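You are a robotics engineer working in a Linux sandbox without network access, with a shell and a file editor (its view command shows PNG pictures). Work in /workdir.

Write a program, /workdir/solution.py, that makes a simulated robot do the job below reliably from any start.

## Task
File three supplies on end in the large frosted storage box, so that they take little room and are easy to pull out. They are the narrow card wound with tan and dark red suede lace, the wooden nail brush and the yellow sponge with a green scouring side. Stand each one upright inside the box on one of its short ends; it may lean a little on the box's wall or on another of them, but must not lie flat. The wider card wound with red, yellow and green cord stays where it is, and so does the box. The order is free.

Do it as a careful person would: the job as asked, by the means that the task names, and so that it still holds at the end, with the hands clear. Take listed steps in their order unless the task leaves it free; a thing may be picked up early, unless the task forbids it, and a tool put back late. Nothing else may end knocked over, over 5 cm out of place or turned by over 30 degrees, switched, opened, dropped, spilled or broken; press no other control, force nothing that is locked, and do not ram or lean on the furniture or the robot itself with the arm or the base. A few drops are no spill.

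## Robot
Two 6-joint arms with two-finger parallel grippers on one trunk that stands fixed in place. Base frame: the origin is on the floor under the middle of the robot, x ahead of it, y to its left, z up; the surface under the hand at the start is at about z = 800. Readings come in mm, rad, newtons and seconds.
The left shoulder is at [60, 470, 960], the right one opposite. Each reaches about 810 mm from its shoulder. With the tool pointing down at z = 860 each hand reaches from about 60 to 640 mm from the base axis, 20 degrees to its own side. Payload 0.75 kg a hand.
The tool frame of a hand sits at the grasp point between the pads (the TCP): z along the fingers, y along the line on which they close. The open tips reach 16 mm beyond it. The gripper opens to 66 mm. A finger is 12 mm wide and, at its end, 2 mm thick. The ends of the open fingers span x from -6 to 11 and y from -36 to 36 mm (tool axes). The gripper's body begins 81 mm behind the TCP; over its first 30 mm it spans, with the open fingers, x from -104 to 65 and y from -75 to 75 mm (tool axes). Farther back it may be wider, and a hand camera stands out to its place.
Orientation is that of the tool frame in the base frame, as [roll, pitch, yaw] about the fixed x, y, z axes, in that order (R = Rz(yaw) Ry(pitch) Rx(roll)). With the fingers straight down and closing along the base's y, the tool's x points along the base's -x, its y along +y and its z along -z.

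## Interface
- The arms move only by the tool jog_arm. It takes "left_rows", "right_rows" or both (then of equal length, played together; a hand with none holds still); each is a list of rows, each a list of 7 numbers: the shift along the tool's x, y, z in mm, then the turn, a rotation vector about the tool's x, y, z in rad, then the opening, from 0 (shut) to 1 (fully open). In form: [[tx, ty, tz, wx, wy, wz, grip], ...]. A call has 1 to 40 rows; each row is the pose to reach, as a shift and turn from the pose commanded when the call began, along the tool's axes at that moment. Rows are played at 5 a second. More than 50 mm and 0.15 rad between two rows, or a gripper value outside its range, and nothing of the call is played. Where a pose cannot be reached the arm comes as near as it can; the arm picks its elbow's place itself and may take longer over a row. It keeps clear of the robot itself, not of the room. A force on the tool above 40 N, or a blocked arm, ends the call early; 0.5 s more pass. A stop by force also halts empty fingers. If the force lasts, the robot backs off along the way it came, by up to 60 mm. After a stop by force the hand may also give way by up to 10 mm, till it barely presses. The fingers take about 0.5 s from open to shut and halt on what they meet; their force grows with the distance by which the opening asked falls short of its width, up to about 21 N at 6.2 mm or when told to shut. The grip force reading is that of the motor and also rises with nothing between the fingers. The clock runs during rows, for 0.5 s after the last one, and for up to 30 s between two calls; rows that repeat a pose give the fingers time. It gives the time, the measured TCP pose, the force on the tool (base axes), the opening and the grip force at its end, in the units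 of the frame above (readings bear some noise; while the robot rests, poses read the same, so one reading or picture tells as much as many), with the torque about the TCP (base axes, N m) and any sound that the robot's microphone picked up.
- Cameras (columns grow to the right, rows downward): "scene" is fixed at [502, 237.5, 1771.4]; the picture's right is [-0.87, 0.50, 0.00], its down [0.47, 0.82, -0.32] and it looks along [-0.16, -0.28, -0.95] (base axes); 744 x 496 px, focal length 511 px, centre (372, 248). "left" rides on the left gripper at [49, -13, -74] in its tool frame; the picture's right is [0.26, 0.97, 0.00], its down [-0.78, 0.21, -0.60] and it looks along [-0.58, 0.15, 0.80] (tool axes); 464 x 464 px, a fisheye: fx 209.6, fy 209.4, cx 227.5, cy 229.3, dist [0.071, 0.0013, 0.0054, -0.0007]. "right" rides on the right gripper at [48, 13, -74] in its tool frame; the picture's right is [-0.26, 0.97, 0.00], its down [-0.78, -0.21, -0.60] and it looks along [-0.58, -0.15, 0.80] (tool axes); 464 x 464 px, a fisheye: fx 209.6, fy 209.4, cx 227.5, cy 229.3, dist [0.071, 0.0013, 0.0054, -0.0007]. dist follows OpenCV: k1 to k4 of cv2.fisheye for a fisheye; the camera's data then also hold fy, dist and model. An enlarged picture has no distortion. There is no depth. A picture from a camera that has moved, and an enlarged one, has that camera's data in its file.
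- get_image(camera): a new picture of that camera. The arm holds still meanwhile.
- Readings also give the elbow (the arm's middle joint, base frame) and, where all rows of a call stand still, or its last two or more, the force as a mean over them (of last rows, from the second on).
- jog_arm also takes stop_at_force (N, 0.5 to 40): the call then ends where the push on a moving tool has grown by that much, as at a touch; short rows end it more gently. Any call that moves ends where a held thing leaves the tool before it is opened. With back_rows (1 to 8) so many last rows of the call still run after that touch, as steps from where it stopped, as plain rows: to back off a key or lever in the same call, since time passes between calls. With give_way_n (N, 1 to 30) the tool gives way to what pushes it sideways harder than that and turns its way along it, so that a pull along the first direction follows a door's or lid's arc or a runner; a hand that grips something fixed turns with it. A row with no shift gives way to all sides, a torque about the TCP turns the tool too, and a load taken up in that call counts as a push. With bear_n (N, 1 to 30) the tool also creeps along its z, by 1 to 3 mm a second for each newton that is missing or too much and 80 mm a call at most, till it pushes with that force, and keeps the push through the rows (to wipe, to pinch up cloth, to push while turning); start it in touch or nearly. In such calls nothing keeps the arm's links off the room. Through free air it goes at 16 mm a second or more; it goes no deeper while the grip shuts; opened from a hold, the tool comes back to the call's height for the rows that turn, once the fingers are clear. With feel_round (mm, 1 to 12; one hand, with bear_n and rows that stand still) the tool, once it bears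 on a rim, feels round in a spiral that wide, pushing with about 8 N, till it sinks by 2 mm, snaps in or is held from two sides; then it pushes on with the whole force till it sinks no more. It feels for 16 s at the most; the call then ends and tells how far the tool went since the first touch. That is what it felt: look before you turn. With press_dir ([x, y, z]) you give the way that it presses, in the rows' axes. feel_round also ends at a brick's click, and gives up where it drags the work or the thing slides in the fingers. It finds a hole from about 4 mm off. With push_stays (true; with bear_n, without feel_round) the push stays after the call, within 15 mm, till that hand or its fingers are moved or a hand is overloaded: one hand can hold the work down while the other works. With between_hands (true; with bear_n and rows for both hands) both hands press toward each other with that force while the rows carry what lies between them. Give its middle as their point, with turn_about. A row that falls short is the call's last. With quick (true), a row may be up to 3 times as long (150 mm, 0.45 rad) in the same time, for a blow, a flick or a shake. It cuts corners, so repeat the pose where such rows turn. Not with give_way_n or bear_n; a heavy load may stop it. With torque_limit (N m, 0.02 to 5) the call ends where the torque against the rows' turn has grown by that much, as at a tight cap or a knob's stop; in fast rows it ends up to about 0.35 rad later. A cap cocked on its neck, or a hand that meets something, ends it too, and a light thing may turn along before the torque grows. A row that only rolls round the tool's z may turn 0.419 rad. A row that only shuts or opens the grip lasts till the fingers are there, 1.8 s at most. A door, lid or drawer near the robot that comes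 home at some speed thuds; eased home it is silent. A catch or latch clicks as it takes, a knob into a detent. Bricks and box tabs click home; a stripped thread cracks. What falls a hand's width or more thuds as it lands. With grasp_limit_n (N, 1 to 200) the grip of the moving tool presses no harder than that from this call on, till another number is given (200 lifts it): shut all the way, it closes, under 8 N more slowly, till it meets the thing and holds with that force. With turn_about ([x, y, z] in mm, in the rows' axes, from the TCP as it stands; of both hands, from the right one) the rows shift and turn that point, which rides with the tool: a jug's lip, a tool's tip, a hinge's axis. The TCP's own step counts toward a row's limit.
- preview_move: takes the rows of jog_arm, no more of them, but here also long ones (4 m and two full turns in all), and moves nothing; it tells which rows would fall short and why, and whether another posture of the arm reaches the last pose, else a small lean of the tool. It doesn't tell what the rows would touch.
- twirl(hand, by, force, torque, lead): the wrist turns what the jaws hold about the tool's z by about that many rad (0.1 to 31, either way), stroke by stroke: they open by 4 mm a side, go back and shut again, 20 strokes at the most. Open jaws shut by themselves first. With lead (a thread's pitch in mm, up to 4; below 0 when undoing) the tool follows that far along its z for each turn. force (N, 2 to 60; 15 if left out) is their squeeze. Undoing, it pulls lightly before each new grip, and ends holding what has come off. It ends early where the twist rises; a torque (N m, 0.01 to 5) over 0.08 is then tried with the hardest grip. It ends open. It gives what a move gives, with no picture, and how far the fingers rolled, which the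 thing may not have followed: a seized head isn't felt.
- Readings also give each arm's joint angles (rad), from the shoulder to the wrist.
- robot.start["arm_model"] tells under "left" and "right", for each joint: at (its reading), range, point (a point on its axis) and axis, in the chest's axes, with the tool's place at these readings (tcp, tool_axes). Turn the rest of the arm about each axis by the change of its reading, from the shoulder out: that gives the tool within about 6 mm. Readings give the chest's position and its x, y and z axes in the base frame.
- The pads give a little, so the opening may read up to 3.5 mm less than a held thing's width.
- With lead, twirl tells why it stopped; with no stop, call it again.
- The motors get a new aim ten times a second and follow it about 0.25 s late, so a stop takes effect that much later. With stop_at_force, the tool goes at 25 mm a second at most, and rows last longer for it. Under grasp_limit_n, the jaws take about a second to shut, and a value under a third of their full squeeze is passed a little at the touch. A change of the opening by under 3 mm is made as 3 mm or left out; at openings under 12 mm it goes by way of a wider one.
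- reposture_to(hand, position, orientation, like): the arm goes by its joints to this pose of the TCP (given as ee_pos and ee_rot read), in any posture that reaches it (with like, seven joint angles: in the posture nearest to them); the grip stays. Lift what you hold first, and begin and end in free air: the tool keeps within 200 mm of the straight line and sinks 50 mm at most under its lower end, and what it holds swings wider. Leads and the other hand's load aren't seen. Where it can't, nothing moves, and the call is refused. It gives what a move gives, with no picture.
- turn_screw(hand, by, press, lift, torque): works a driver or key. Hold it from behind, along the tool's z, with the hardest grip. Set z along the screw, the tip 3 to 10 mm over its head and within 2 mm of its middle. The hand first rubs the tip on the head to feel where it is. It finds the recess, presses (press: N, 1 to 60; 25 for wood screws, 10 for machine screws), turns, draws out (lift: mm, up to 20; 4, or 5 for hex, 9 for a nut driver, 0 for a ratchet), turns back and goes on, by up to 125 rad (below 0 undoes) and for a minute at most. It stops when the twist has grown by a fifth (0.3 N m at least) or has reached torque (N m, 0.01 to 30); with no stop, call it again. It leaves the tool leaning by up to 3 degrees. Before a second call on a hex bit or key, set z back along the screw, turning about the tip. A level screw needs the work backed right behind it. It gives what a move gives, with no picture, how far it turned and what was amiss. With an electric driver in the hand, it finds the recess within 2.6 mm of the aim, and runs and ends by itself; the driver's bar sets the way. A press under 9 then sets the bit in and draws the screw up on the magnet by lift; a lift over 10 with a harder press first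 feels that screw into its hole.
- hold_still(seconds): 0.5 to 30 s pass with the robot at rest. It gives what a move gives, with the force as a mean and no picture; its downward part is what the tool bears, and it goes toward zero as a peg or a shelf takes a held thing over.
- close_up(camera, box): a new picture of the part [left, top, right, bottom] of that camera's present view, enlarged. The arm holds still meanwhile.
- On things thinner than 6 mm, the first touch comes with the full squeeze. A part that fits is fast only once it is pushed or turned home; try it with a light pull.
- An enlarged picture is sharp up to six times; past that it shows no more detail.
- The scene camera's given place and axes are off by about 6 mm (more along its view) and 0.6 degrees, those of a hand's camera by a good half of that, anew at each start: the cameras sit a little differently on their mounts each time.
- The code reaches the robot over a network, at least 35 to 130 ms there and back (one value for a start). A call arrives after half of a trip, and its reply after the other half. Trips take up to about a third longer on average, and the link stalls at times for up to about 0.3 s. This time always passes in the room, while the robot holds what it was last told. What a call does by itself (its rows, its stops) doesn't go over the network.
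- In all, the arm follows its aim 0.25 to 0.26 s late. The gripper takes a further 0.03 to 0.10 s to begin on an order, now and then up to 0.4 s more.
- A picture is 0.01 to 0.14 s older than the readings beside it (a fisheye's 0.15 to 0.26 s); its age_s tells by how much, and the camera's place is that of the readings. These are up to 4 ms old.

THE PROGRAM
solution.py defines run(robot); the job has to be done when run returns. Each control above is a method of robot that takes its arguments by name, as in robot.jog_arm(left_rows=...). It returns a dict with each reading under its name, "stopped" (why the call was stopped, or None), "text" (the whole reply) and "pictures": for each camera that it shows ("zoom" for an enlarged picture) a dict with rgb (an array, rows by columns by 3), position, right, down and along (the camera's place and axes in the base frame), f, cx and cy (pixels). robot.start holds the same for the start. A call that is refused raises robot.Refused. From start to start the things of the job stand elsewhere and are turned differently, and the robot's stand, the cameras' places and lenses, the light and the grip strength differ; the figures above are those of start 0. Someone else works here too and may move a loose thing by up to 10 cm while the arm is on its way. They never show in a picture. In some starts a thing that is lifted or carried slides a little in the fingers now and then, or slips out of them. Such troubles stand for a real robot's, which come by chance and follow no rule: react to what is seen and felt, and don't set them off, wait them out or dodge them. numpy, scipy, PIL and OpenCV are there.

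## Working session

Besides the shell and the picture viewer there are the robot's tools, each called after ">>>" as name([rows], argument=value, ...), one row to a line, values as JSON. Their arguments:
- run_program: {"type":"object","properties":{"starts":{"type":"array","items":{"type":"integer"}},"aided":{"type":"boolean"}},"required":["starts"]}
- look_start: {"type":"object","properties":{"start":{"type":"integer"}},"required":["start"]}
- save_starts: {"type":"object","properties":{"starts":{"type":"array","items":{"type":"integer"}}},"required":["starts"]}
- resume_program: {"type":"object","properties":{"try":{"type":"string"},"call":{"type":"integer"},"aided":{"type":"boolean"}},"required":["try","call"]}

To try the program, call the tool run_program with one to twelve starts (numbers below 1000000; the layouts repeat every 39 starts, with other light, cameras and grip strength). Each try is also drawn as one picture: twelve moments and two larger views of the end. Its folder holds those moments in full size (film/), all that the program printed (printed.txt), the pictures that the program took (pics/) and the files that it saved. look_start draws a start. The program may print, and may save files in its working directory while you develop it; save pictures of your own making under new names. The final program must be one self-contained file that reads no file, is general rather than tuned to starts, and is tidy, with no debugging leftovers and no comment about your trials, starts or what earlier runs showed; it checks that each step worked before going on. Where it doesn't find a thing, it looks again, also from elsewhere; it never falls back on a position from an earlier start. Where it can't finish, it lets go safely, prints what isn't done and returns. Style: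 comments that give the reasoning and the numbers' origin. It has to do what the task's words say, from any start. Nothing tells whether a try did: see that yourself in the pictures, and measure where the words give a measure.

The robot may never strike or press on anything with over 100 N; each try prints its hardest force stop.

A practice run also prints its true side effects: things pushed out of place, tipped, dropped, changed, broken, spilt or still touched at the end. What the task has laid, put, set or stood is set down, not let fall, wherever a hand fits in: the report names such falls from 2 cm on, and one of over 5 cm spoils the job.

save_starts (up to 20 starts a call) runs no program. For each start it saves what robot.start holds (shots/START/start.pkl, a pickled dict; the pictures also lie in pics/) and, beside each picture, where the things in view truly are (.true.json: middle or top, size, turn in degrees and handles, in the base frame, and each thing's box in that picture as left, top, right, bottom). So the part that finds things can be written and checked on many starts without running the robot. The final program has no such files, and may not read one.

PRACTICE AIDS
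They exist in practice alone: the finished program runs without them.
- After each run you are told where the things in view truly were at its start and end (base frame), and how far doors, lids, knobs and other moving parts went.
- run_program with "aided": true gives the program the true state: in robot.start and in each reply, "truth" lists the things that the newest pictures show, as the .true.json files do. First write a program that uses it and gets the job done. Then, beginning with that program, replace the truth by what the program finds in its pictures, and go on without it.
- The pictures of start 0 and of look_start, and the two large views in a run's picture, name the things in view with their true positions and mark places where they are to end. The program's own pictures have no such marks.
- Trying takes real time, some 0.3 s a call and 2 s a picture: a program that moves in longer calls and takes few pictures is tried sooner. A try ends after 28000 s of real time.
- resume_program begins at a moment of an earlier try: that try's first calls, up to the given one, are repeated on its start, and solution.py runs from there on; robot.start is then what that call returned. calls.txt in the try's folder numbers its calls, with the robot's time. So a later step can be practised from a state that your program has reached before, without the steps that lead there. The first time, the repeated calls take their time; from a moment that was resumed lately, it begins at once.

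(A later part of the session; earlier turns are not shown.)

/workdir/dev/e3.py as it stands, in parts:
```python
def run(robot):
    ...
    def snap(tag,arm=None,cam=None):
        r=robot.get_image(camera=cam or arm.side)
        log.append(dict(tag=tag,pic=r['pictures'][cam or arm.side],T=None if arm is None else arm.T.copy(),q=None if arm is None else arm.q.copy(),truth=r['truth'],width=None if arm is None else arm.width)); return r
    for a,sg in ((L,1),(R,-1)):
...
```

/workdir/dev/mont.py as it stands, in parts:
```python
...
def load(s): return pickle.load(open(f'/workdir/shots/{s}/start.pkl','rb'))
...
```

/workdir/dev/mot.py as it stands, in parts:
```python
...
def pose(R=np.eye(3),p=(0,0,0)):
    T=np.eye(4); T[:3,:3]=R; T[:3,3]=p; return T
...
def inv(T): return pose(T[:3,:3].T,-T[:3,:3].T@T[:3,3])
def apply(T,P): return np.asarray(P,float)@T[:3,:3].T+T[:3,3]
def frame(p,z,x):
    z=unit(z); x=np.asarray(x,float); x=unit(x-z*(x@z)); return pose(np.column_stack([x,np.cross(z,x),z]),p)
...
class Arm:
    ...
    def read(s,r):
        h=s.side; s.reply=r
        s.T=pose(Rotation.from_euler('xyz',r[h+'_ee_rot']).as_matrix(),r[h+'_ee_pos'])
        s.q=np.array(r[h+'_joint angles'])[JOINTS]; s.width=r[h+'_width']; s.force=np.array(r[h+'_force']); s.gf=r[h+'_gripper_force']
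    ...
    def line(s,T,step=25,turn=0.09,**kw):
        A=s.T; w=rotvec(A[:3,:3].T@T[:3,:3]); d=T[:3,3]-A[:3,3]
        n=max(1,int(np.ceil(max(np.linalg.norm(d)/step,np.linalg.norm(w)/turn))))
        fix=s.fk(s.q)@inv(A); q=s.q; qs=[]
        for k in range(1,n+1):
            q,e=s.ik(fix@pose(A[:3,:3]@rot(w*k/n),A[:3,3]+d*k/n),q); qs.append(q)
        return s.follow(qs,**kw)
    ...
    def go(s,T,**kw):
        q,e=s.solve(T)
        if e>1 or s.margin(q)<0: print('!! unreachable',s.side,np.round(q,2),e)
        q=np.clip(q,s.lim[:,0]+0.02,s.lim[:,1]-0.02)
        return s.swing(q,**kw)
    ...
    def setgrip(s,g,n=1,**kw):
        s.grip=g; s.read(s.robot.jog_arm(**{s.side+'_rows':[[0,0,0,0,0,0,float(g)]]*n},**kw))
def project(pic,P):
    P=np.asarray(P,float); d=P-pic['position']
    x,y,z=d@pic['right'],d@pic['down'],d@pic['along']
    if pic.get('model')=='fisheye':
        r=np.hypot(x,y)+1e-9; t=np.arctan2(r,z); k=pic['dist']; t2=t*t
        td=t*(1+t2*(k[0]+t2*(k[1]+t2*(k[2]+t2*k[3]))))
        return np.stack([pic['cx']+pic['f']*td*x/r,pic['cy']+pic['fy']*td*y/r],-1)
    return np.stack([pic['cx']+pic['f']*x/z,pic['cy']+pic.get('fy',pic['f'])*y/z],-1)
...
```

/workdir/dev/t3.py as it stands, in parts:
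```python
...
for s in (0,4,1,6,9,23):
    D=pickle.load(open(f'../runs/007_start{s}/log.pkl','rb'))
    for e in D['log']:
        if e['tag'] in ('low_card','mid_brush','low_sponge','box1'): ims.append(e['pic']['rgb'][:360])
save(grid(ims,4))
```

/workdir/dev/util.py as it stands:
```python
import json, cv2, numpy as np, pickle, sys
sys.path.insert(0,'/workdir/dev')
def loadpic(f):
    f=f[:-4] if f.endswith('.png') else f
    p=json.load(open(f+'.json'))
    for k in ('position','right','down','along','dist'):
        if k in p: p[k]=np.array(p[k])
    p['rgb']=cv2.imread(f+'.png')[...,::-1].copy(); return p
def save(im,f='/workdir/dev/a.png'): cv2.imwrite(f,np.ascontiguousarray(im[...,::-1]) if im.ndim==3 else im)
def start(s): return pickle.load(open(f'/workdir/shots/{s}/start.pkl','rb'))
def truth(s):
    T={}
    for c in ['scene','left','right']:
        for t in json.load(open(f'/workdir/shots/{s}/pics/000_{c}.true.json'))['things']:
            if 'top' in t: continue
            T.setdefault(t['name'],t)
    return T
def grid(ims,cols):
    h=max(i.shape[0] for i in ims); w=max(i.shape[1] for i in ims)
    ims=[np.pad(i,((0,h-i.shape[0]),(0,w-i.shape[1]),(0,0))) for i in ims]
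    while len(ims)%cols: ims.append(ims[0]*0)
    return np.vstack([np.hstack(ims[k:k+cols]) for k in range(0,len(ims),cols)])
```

View /workdir/dev/a.png

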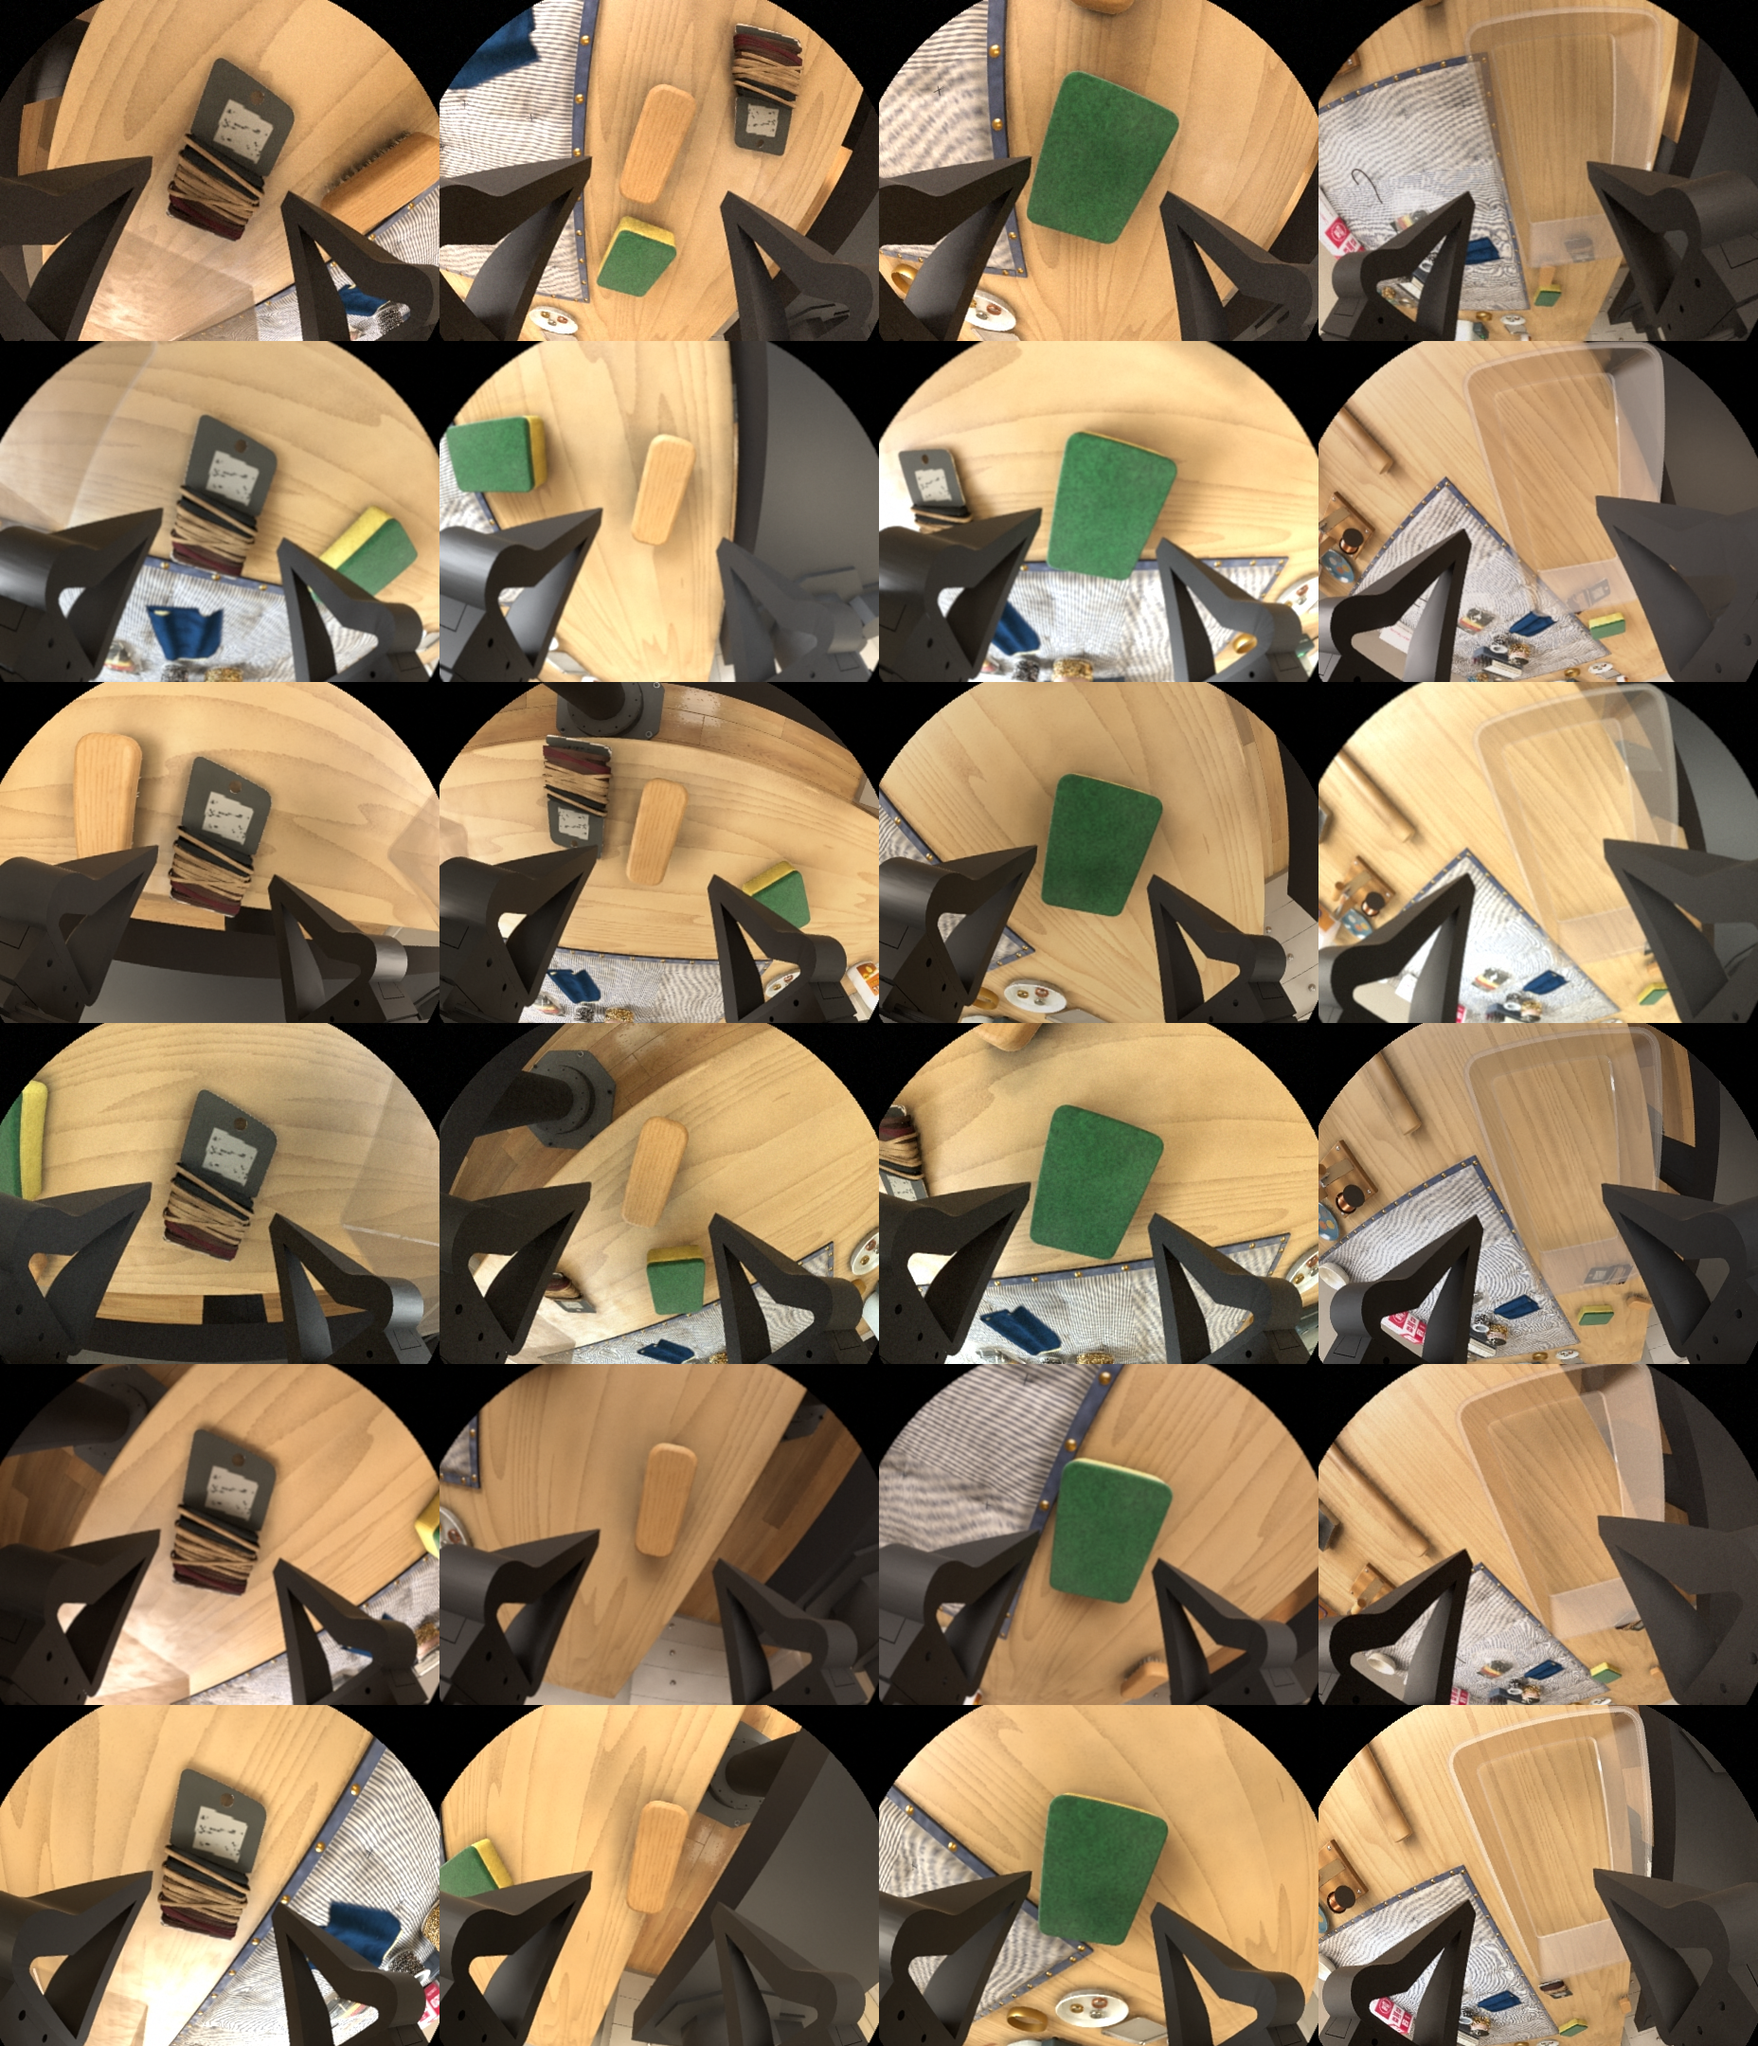

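```bash
cd /workdir/dev; cat > t4.py <<'E'
from util import *; from mot import *
ims=[]
def show(f,k):
    m=np.median(f[f.shape[0]//4:f.shape[0]*3//4,f.shape[1]//4:f.shape[1]*3//4]); return np.repeat(np.clip(128+(f-m)*k,0,255).astype(np.uint8)[...,None],3,2)
for s,tag in ((4,'mid_brush'),(9,'mid_brush'),(23,'zoom_brush'),(1,'box1'),(6,'zoom_box'),(4,'zoom_box')):
    D=pickle.load(open(f'../runs/007_start{s}/log.pkl','rb'))
    e=[e for e in D['log'] if e['tag']==tag][0]
    im=e['pic']['rgb']
    im=im[:330] if 'zoom' not in tag else cv2.resize(im,(496,330),interpolation=cv2.INTER_AREA)
    l=np.log(cv2.GaussianBlur(im.astype(np.float32),(0,0),1)+4)
    ims+=[im,show(l[...,0]-l[...,1],1200),show(l[...,2]-l[...,0],500),show(2*l[...,1]-l[...,0]-l[...,2],800)]
save(grid(ims,4))
for s in range(0,39,6):
    d=start(s)
    for c in ('left','right'):
        p=d['pictures'][c]; T=pose(Rotation.from_euler('xyz',d[c+'_ee_rot']).as_matrix(),d[c+'_ee_pos'])
        C=inv(T)@pose(np.column_stack([p['right'],p['down'],p['along']]),p['position'])
        print(s,c,np.round(C[:3,3],1),np.round(C[:3,2],3),p['f'],p['cx'],p['cy'],p['dist'],d[c+'_width'])
E
python3 t4.py
```

```text
0 left [ 48.6 -13.  -73.8] [-0.577  0.153  0.802] 209.6 227.5 229.3 [ 0.071   0.0013  0.0054 -0.0007] 65.9
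0 right [ 48.3  12.6 -74. ] [-0.576 -0.152  0.803] 209.6 227.5 229.3 [ 0.071   0.0013  0.0054 -0.0007] 65.9
6 left [ 48.3 -12.5 -73.9] [-0.576  0.155  0.802] 209.6 227.5 229.3 [ 0.071   0.0013  0.0054 -0.0007] 66.0
6 right [ 48.4  12.4 -74.3] [-0.578 -0.151  0.802] 209.6 227.5 229.3 [ 0.071   0.0013  0.0054 -0.0007] 66.0
12 left [ 48.4 -12.8 -73.7] [-0.577  0.152  0.803] 209.6 227.5 229.3 [ 0.071   0.0013  0.0054 -0.0007] 66.0
12 right [ 48.4  12.5 -74. ] [-0.577 -0.152  0.803] 209.6 227.5 229.3 [ 0.071   0.0013  0.0054 -0.0007] 66.0
18 left [ 48.8 -12.9 -73.9] [-0.578  0.152  0.802] 209.6 227.5 229.3 [ 0.071   0.0013  0.0054 -0.0007] 66.1
18 right [ 48.1  13.  -74.2] [-0.576 -0.155  0.802] 209.6 227.5 229.3 [ 0.071   0.0013  0.0054 -0.0007] 66.1
24 left [ 48.4 -13.1 -74. ] [-0.577  0.153  0.803] 209.6 227.5 229.3 [ 0.071   0.0013  0.0054 -0.0007] 66.0
24 right [ 48.7  13.7 -74.1] [-0.576 -0.153  0.803] 209.6 227.5 229.3 [ 0.071   0.0013  0.0054 -0.0007] 66.0
30 left [ 48.6 -13.2 -74. ] [-0.576  0.153  0.803] 209.6 227.5 229.3 [ 0.071   0.0013  0.0054 -0.0007] 66.0
30 right [ 48.5  13.1 -74. ] [-0.577 -0.152  0.802] 209.6 227.5 229.3 [ 0.071   0.0013  0.0054 -0.0007] 66.0
36 left [ 48.4 -13.1 -73.9] [-0.577  0.153  0.802] 209.6 227.5 229.3 [ 0.071   0.0013  0.0054 -0.0007] 65.9
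36 right [ 49.   12.3 -73.7] [-0.577 -0.152  0.803] 209.6 227.5 229.3 [ 0.071   0.0013  0.0054 -0.0007] 65.9
```

View /workdir/dev/a.png

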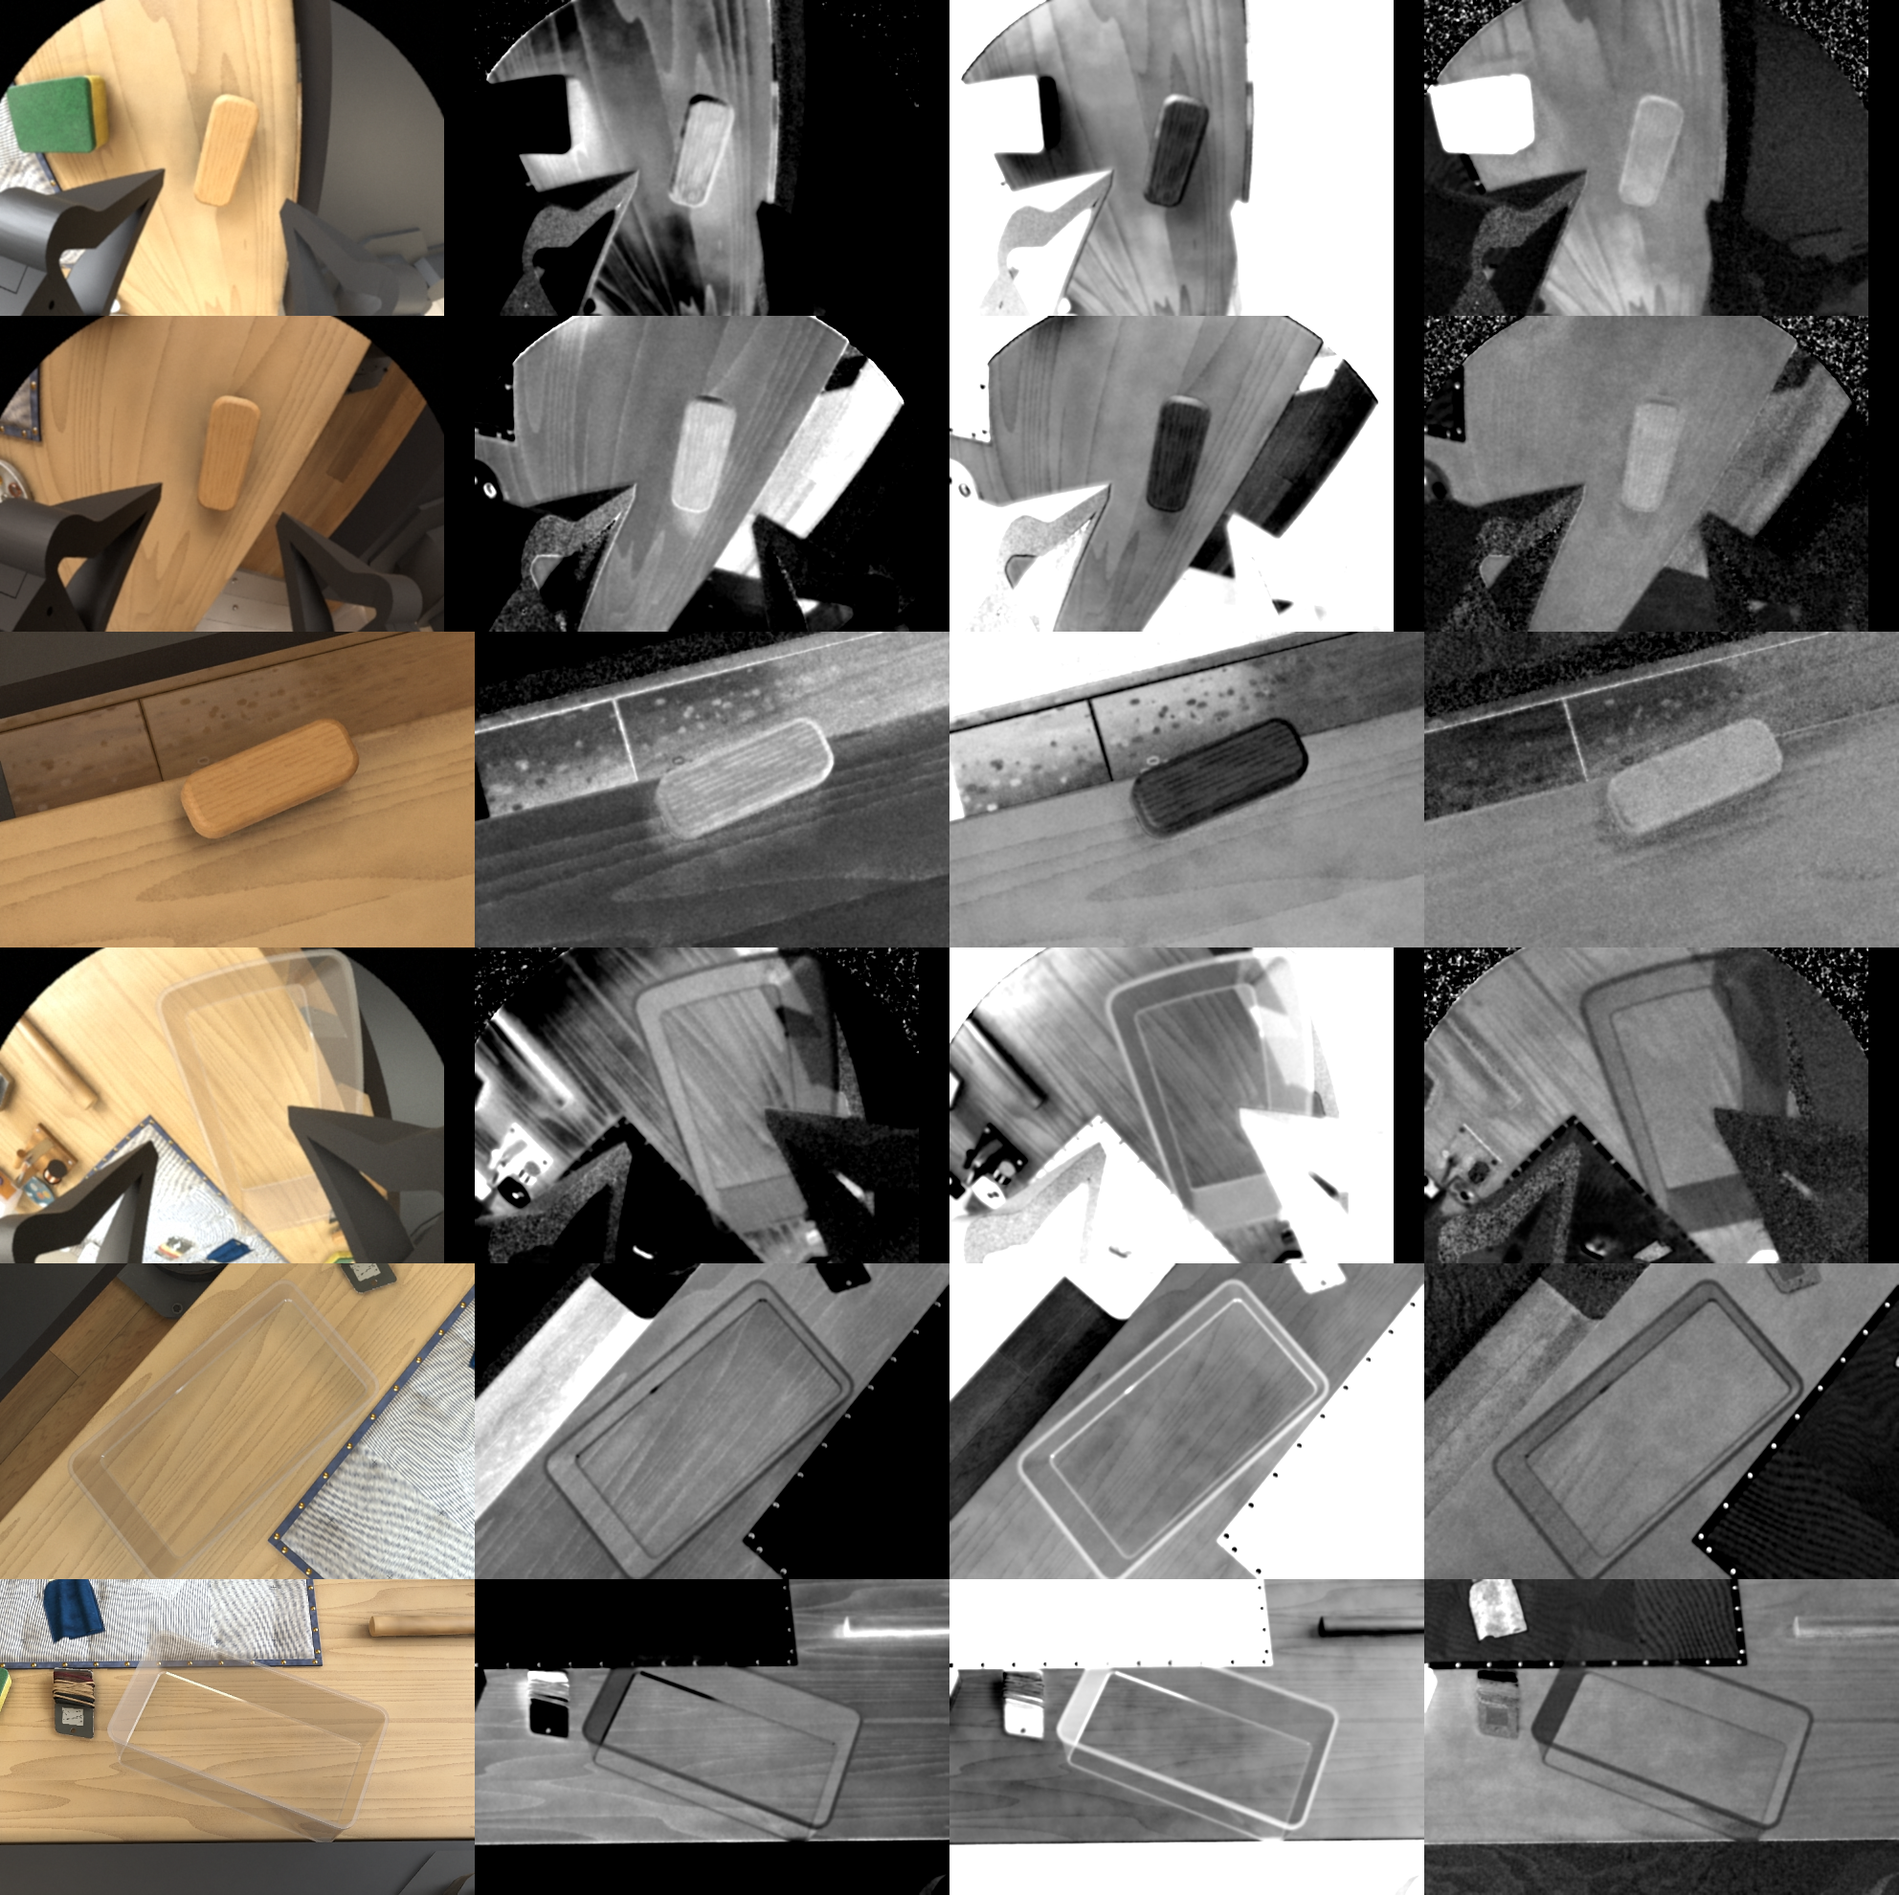

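```bash
cd /workdir/dev; cat > e4.py <<'E'
def run(robot):
    import sys; sys.stdout=open('out.txt','w',buffering=1)
    L,R=Arm(robot,'left'),Arm(robot,'right'); log=[]
    def snap(tag,arm,box=None):
        r=robot.get_image(camera=arm.side) if box is None else robot.close_up(camera=arm.side,box=box)
        L.read(r); R.read(r)
        log.append(dict(tag=tag,side=arm.side,pic=r['pictures'][arm.side if box is None else 'zoom'],T=arm.T.copy(),TL=L.T.copy(),TR=R.T.copy(),width=arm.width)); return r
    L.go(frame([400,560,900],DOWN,[0,-1,0])); R.go(frame([420,-600,920],DOWN,[0,1,0]))
    for a in (L,R):
        for g in (1,0.75,0.5,0.25,0):
            a.setgrip(g,3); snap('tip',a); snap('tipz',a,[130,110,330,310])
        a.setgrip(1)
    L.go(frame([400,500,1050],DOWN,[0,-1,0])); R.go(frame([420,-500,1050],DOWN,[0,1,0]))
    L.go(frame([350,100,1020],DOWN,[-1,0,0]))
    R.go(frame([350,-40,1030],[0,1,-0.5],DOWN)); snap('other',R); snap('otherz',R,[110,90,350,330])
    L.go(frame([350,100,1020],DOWN,[0,-1,0])); snap('other',R); snap('otherz',R,[110,90,350,330])
    pickle.dump(log,open('log.pkl','wb'))
E
cat mot.py e4.py > ../solution.py
```

```text
(no output)
```

>>> run_program(starts=[0], aided=true)

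```text
start 0: the program crashed; ended at 11 s after 4 calls; force stops 0; side effects: none; picture: runs/008_start0/film.png
truly, at the start (base frame, mm): suede lace card middle [365.0, 87.0, 812.0], turned 13.0 degrees; frosted storage box top [412.0, -172.0, 803.0], turned 95.0 degrees; nail brush middle [451.0, 150.0, 817.0], turned -100.0 degrees; sponge middle [451.0, 285.0, 816.0]; frosted storage box middle [412.0, -172.0, 852.0], turned 95.0 degrees; polishing cloth middle [618.0, 60.0, 813.0], its own corners [[680.0, 45.0, 811.0], [662.0, 106.0, 815.0], [549.0, 93.0, 811.0], [571.0, 11.0, 811.0]], 46% lying open; rouge cloth middle [624.0, 65.0, 813.0], its own corners [[689.0, 52.0, 813.0], [670.0, 106.0, 813.0], [561.0, 77.0, 814.0], [575.0, 22.0, 813.0]], 100% lying open; clear cord bag middle [701.0, -52.0, 822.0]
truly, at the end (base frame, mm): suede lace card middle [365.0, 87.0, 812.0], turned 13.0 degrees; frosted storage box top [412.0, -172.0, 803.0], turned 95.0 degrees; nail brush middle [451.0, 150.0, 817.0], turned -100.0 degrees; sponge middle [451.0, 285.0, 816.0]; hammer middle [575.0, -550.0, 816.0], turned -90.0 degrees; copper ring middle [572.0, 495.0, 807.0], turned -90.0 degrees; ring dish middle [590.0, 500.0, 808.0], turned -90.0 degrees; silver ring middle [598.0, 518.0, 807.0], turned -90.0 degrees; silver display tray middle [595.0, 635.0, 804.0], turned -86.0 degrees; gold ring middle [606.0, 486.0, 807.0], turned -90.0 degrees; spray bottle middle [565.0, 775.0, 935.0], turned -90.0 degrees; pliers middle [591.0, -823.0, 808.0], turned 0.0 degrees; punch guide middle [735.0, -595.0, 836.0], turned to -0.0 degrees (shut 0.0, open 100.0); stamping jig middle [730.0, -595.0, 821.0], turned -90.0 degrees; hole press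 ram middle [720.0, -750.0, 921.0], slid to 0.0 (shut 0.0, open 28.0); coil winder crank middle [703.0, -420.0, 903.0], turned to 0.0 degrees (shut 0.0, open 360.0)
truly, parts that move: ultrasonic cleaner lid turns from 0 (shut) to 98 (open) degrees: -0 at the start, -0 to -0 on the way, -0 at the end; punch guide turns from 0 (shut) to 100 (open) degrees: -0 at the start, -0 to -0 on the way, -0 at the end; hole press ram slides from 0 (shut) to 28 (open) mm: 0 at the start, 0 to 0 on the way, 0 at the end; coil winder crank turns from 0 (shut) to 360 (open) degrees: 0 at the start, 0 to 0 on the way, 0 at the end; hole press lever turns from 0 (shut) to 123 (open) degrees: -0 at the start, -0 to -0 on the way, -0 at the end; copper wire reel turns from 0 (shut) to 360 (open) degrees: 0 at the start, 0 to 0 on the way, 0 at the end
Traceback (most recent call last):
  File "solution.py", line 125, in run
    a.setgrip(g,3); snap('tip',a); snap('tipz',a,[130,110,330,310])
                    ~~~~^^^^^^^^^
  File "solution.py", line 120, in snap
    L.read(r); R.read(r)
    ~~~~~~^^^
  File "solution.py", line 30, in read
    s.T=pose(Rotation.from_euler('xyz',r[h+'_ee_rot']).as_matrix(),r[h+'_ee_pos'])
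                                       ~^^^^^^^^^^^^^
KeyError: 'left_ee_rot'
```

```bash
cd /workdir/dev; cat > t5.py <<'E'
from util import *; from mot import *
D=pickle.load(open(f'../runs/008_start0/log.pkl','rb'))
z=[e for e in D if e['tag']=='tipz']
g=lambda im:(255*(im/255.)**0.6).astype(np.uint8)
ims=[g(z[i]['pic']['rgb']) for i in (0,2,4,5,7,9)]
o=[e for e in D if e['tag']=='otherz']
s=2.3
for e,(ax,off) in zip(o,((0,-35),(1,5))):
    u,v=np.meshgrid(np.arange(464)/s-100,np.arange(464)/s-170)
    P=np.zeros(u.shape+(3,)); P[...,ax]=u; P[...,1-ax]=off; P[...,2]=v
    im=g(cv2.remap(e['pic']['rgb'],project(e['pic'],apply(e['TL'],P)).astype(np.float32),None,1))
    for k in range(0,201,20):
        cv2.line(im,(int(k*s),0),(int(k*s),464),(255,0,0) if k==100 else (0,200,200),1); cv2.line(im,(0,int((k+10)*s)),(464,int((k+10)*s)),(255,0,0) if k==160 else (0,200,200),1)
    ims.append(im)
save(grid(ims,4)); print([e['width'] for e in z])
E
python3 t5.py
```

```text
Traceback (most recent call last):
  File "/workdir/dev/t5.py", line 2, in <module>
    D=pickle.load(open(f'../runs/008_start0/log.pkl','rb'))
                  ~~~~^^^^^^^^^^^^^^^^^^^^^^^^^^^^^^^^^^^^
FileNotFoundError: [Errno 2] No such file or directory: '../runs/008_start0/log.pkl'
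```

View /workdir/dev/a.png

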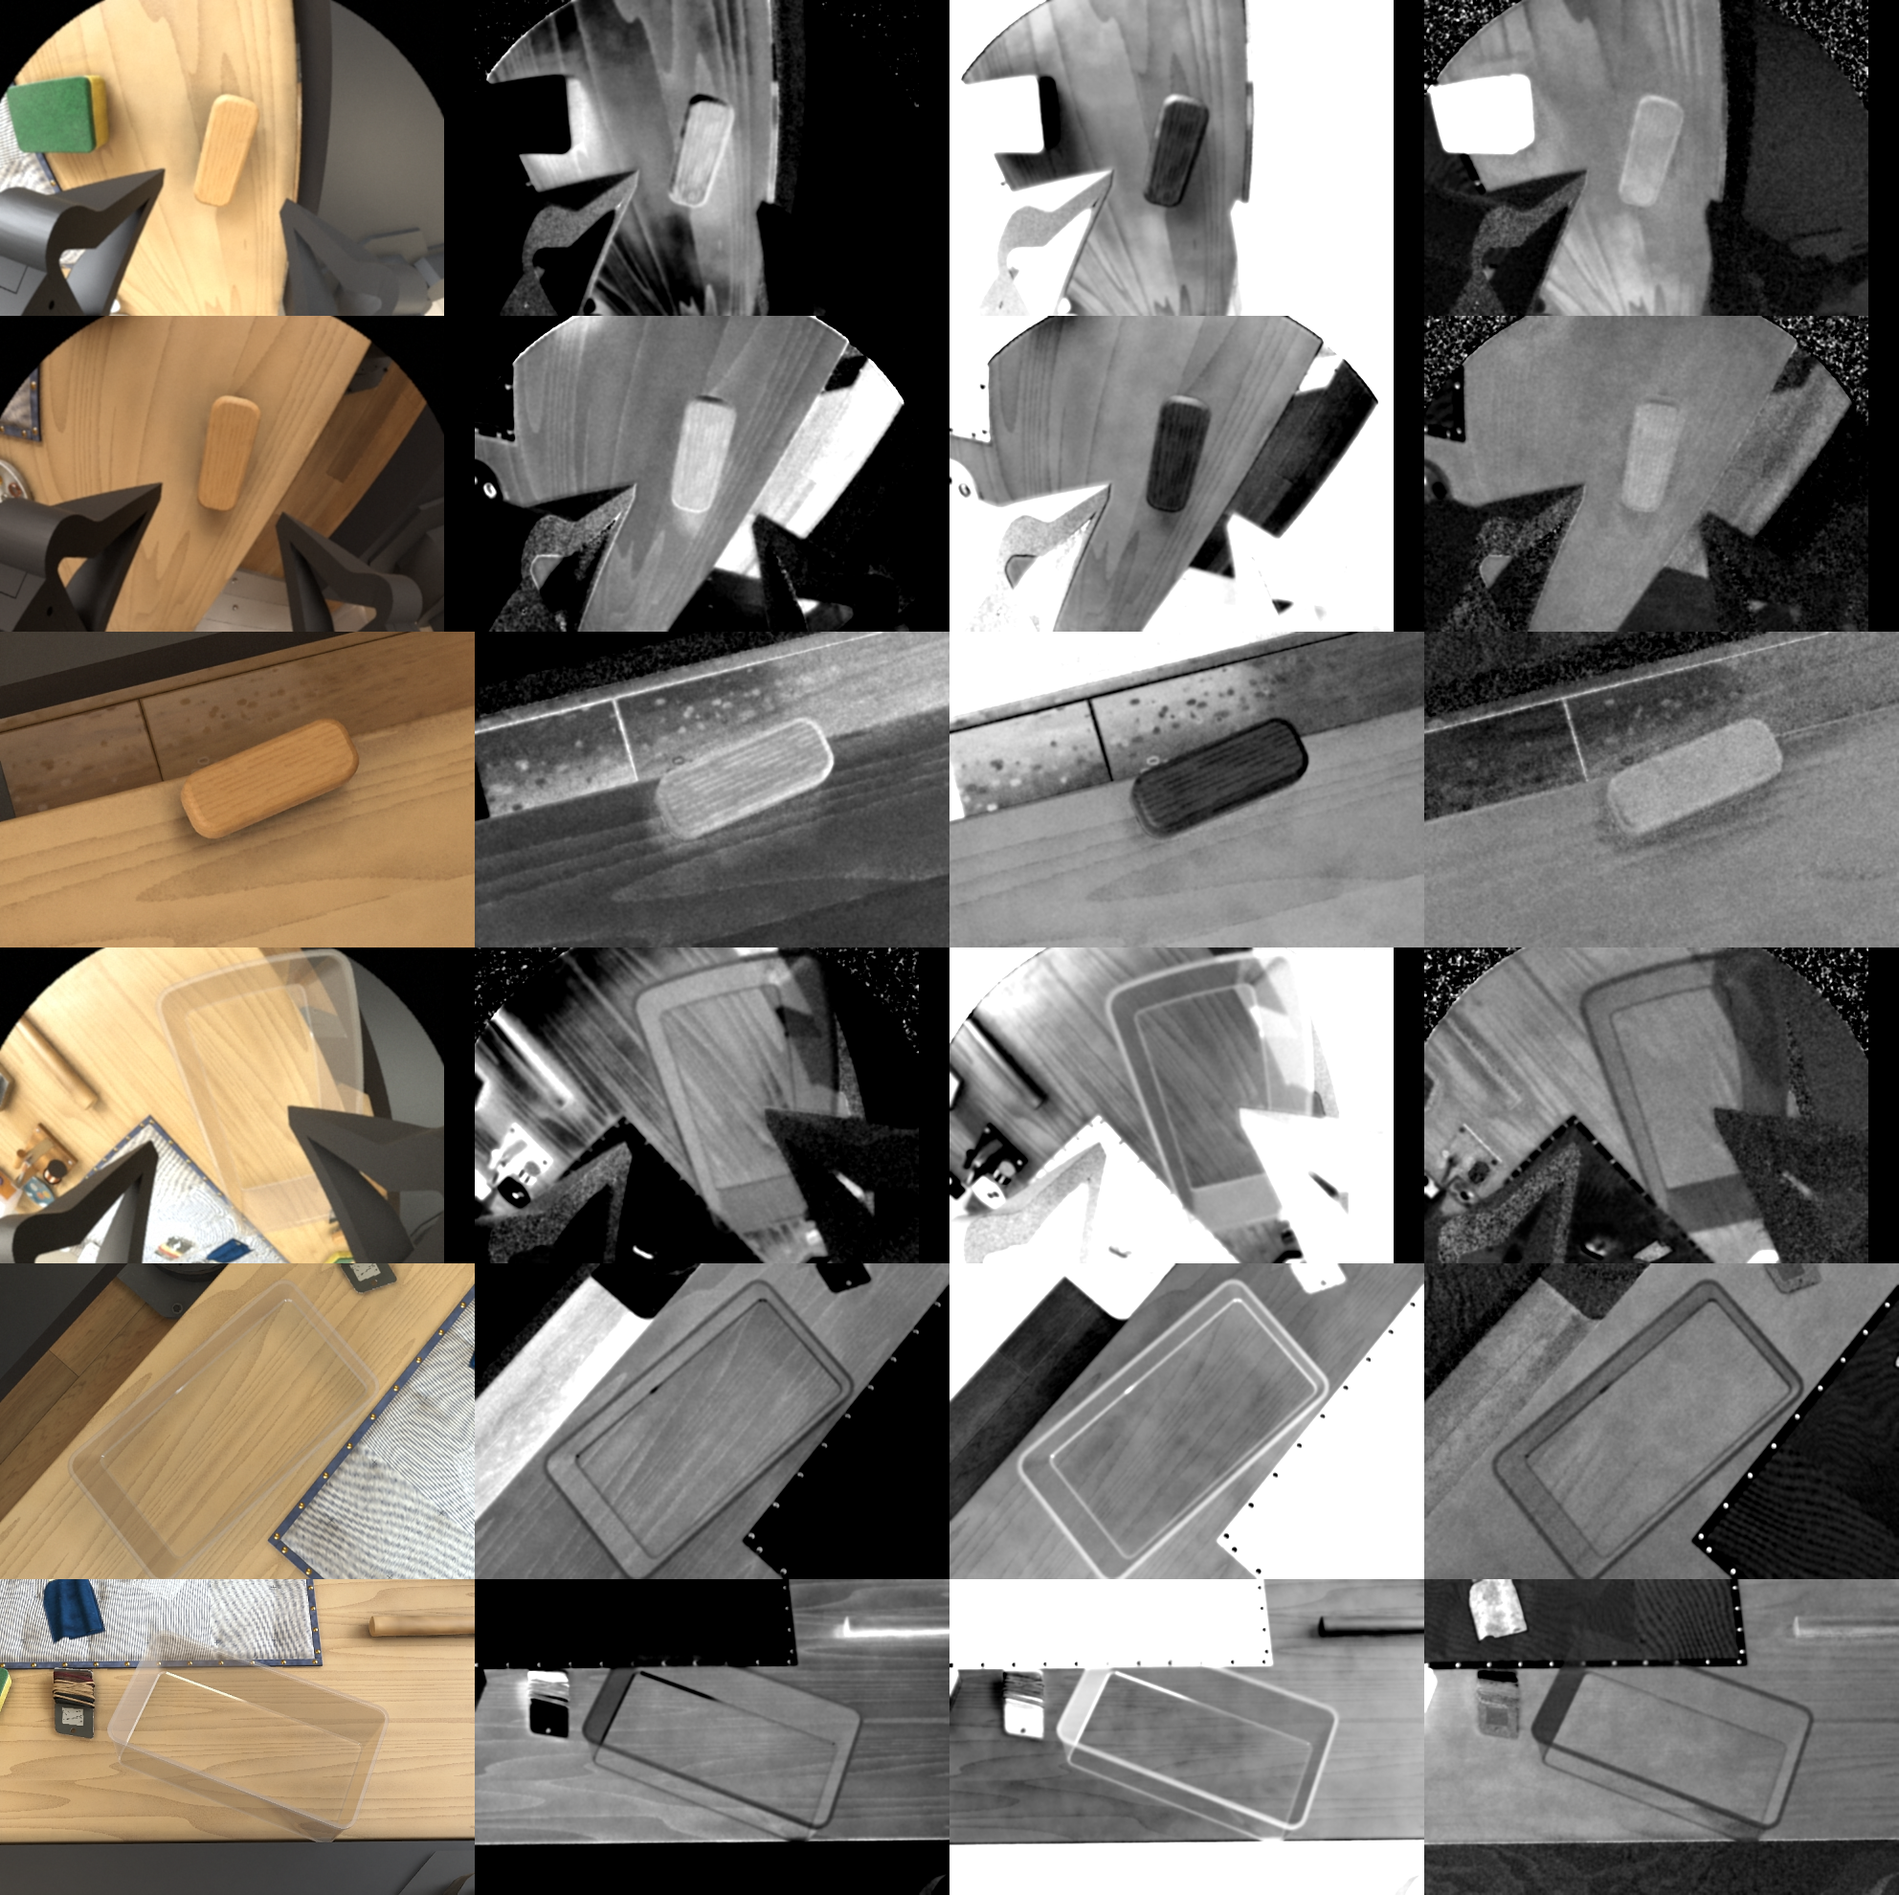

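```bash
cd /workdir/dev; sed -i '/L.read(r); R.read(r)/d' e4.py; cat mot.py e4.py > ../solution.py; sed -i 's/008_/009_/' t5.py
```

```text
(no output)
```

>>> run_program(starts=[0], aided=true)

```text
start 0: the program ran to its end; ended at 50 s after 44 calls; force stops 0; side effects: none; picture: runs/009_start0/film.png
truly, at the start (base frame, mm): suede lace card middle [365.0, 87.0, 812.0], turned 13.0 degrees; frosted storage box top [412.0, -172.0, 803.0], turned 95.0 degrees; nail brush middle [451.0, 150.0, 817.0], turned -100.0 degrees; sponge middle [451.0, 285.0, 816.0]; frosted storage box middle [412.0, -172.0, 852.0], turned 95.0 degrees; polishing cloth middle [618.0, 60.0, 813.0], its own corners [[680.0, 45.0, 811.0], [662.0, 106.0, 815.0], [549.0, 93.0, 811.0], [571.0, 11.0, 811.0]], 46% lying open; rouge cloth middle [624.0, 65.0, 813.0], its own corners [[689.0, 52.0, 813.0], [670.0, 106.0, 813.0], [561.0, 77.0, 814.0], [575.0, 22.0, 813.0]], 100% lying open; clear cord bag middle [701.0, -52.0, 822.0]
truly, at the end (base frame, mm): suede lace card middle [365.0, 87.0, 812.0], turned 13.0 degrees; frosted storage box top [412.0, -172.0, 803.0], turned 95.0 degrees; nail brush middle [451.0, 150.0, 817.0], turned -100.0 degrees; sponge middle [451.0, 285.0, 816.0]; frosted storage box middle [412.0, -172.0, 852.0], turned 95.0 degrees; polishing cloth middle [618.0, 60.0, 813.0], its own corners [[680.0, 45.0, 811.0], [662.0, 106.0, 815.0], [549.0, 93.0, 811.0], [571.0, 11.0, 811.0]], 46% lying open; rouge cloth middle [624.0, 65.0, 813.0], its own corners [[689.0, 52.0, 813.0], [670.0, 106.0, 813.0], [561.0, 77.0, 814.0], [575.0, 22.0, 813.0]], 100% lying open; clear cord bag middle [701.0, -52.0, 822.0]; gold chain spool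 middle [724.0, 149.0, 834.0], turned -90.0 degrees; leather cord card middle [730.0, -35.0, 817.0], turned -90.0 degrees; silver chain spool middle [731.0, 68.0, 829.0], turned -90.0 degrees
truly, parts that move: ultrasonic cleaner lid turns from 0 (shut) to 98 (open) degrees: -0 at the start, -0 to -0 on the way, -0 at the end; punch guide turns from 0 (shut) to 100 (open) degrees: -0 at the start, -0 to -0 on the way, -0 at the end; hole press ram slides from 0 (shut) to 28 (open) mm: 0 at the start, 0 to 0 on the way, 0 at the end; coil winder crank turns from 0 (shut) to 360 (open) degrees: 0 at the start, 0 to 0 on the way, 0 at the end; hole press lever turns from 0 (shut) to 123 (open) degrees: -0 at the start, -0 to -0 on the way, -0 at the end; copper wire reel turns from 0 (shut) to 360 (open) degrees: 0 at the start, 0 to 0 on the way, 0 at the end
```

```bash
cd /workdir/dev; python3 t5.py
```

```text
[65.9, 49.9, 33.0, 17.0, 0.0, 65.9, 49.9, 33.0, 17.0, 0.0]
```

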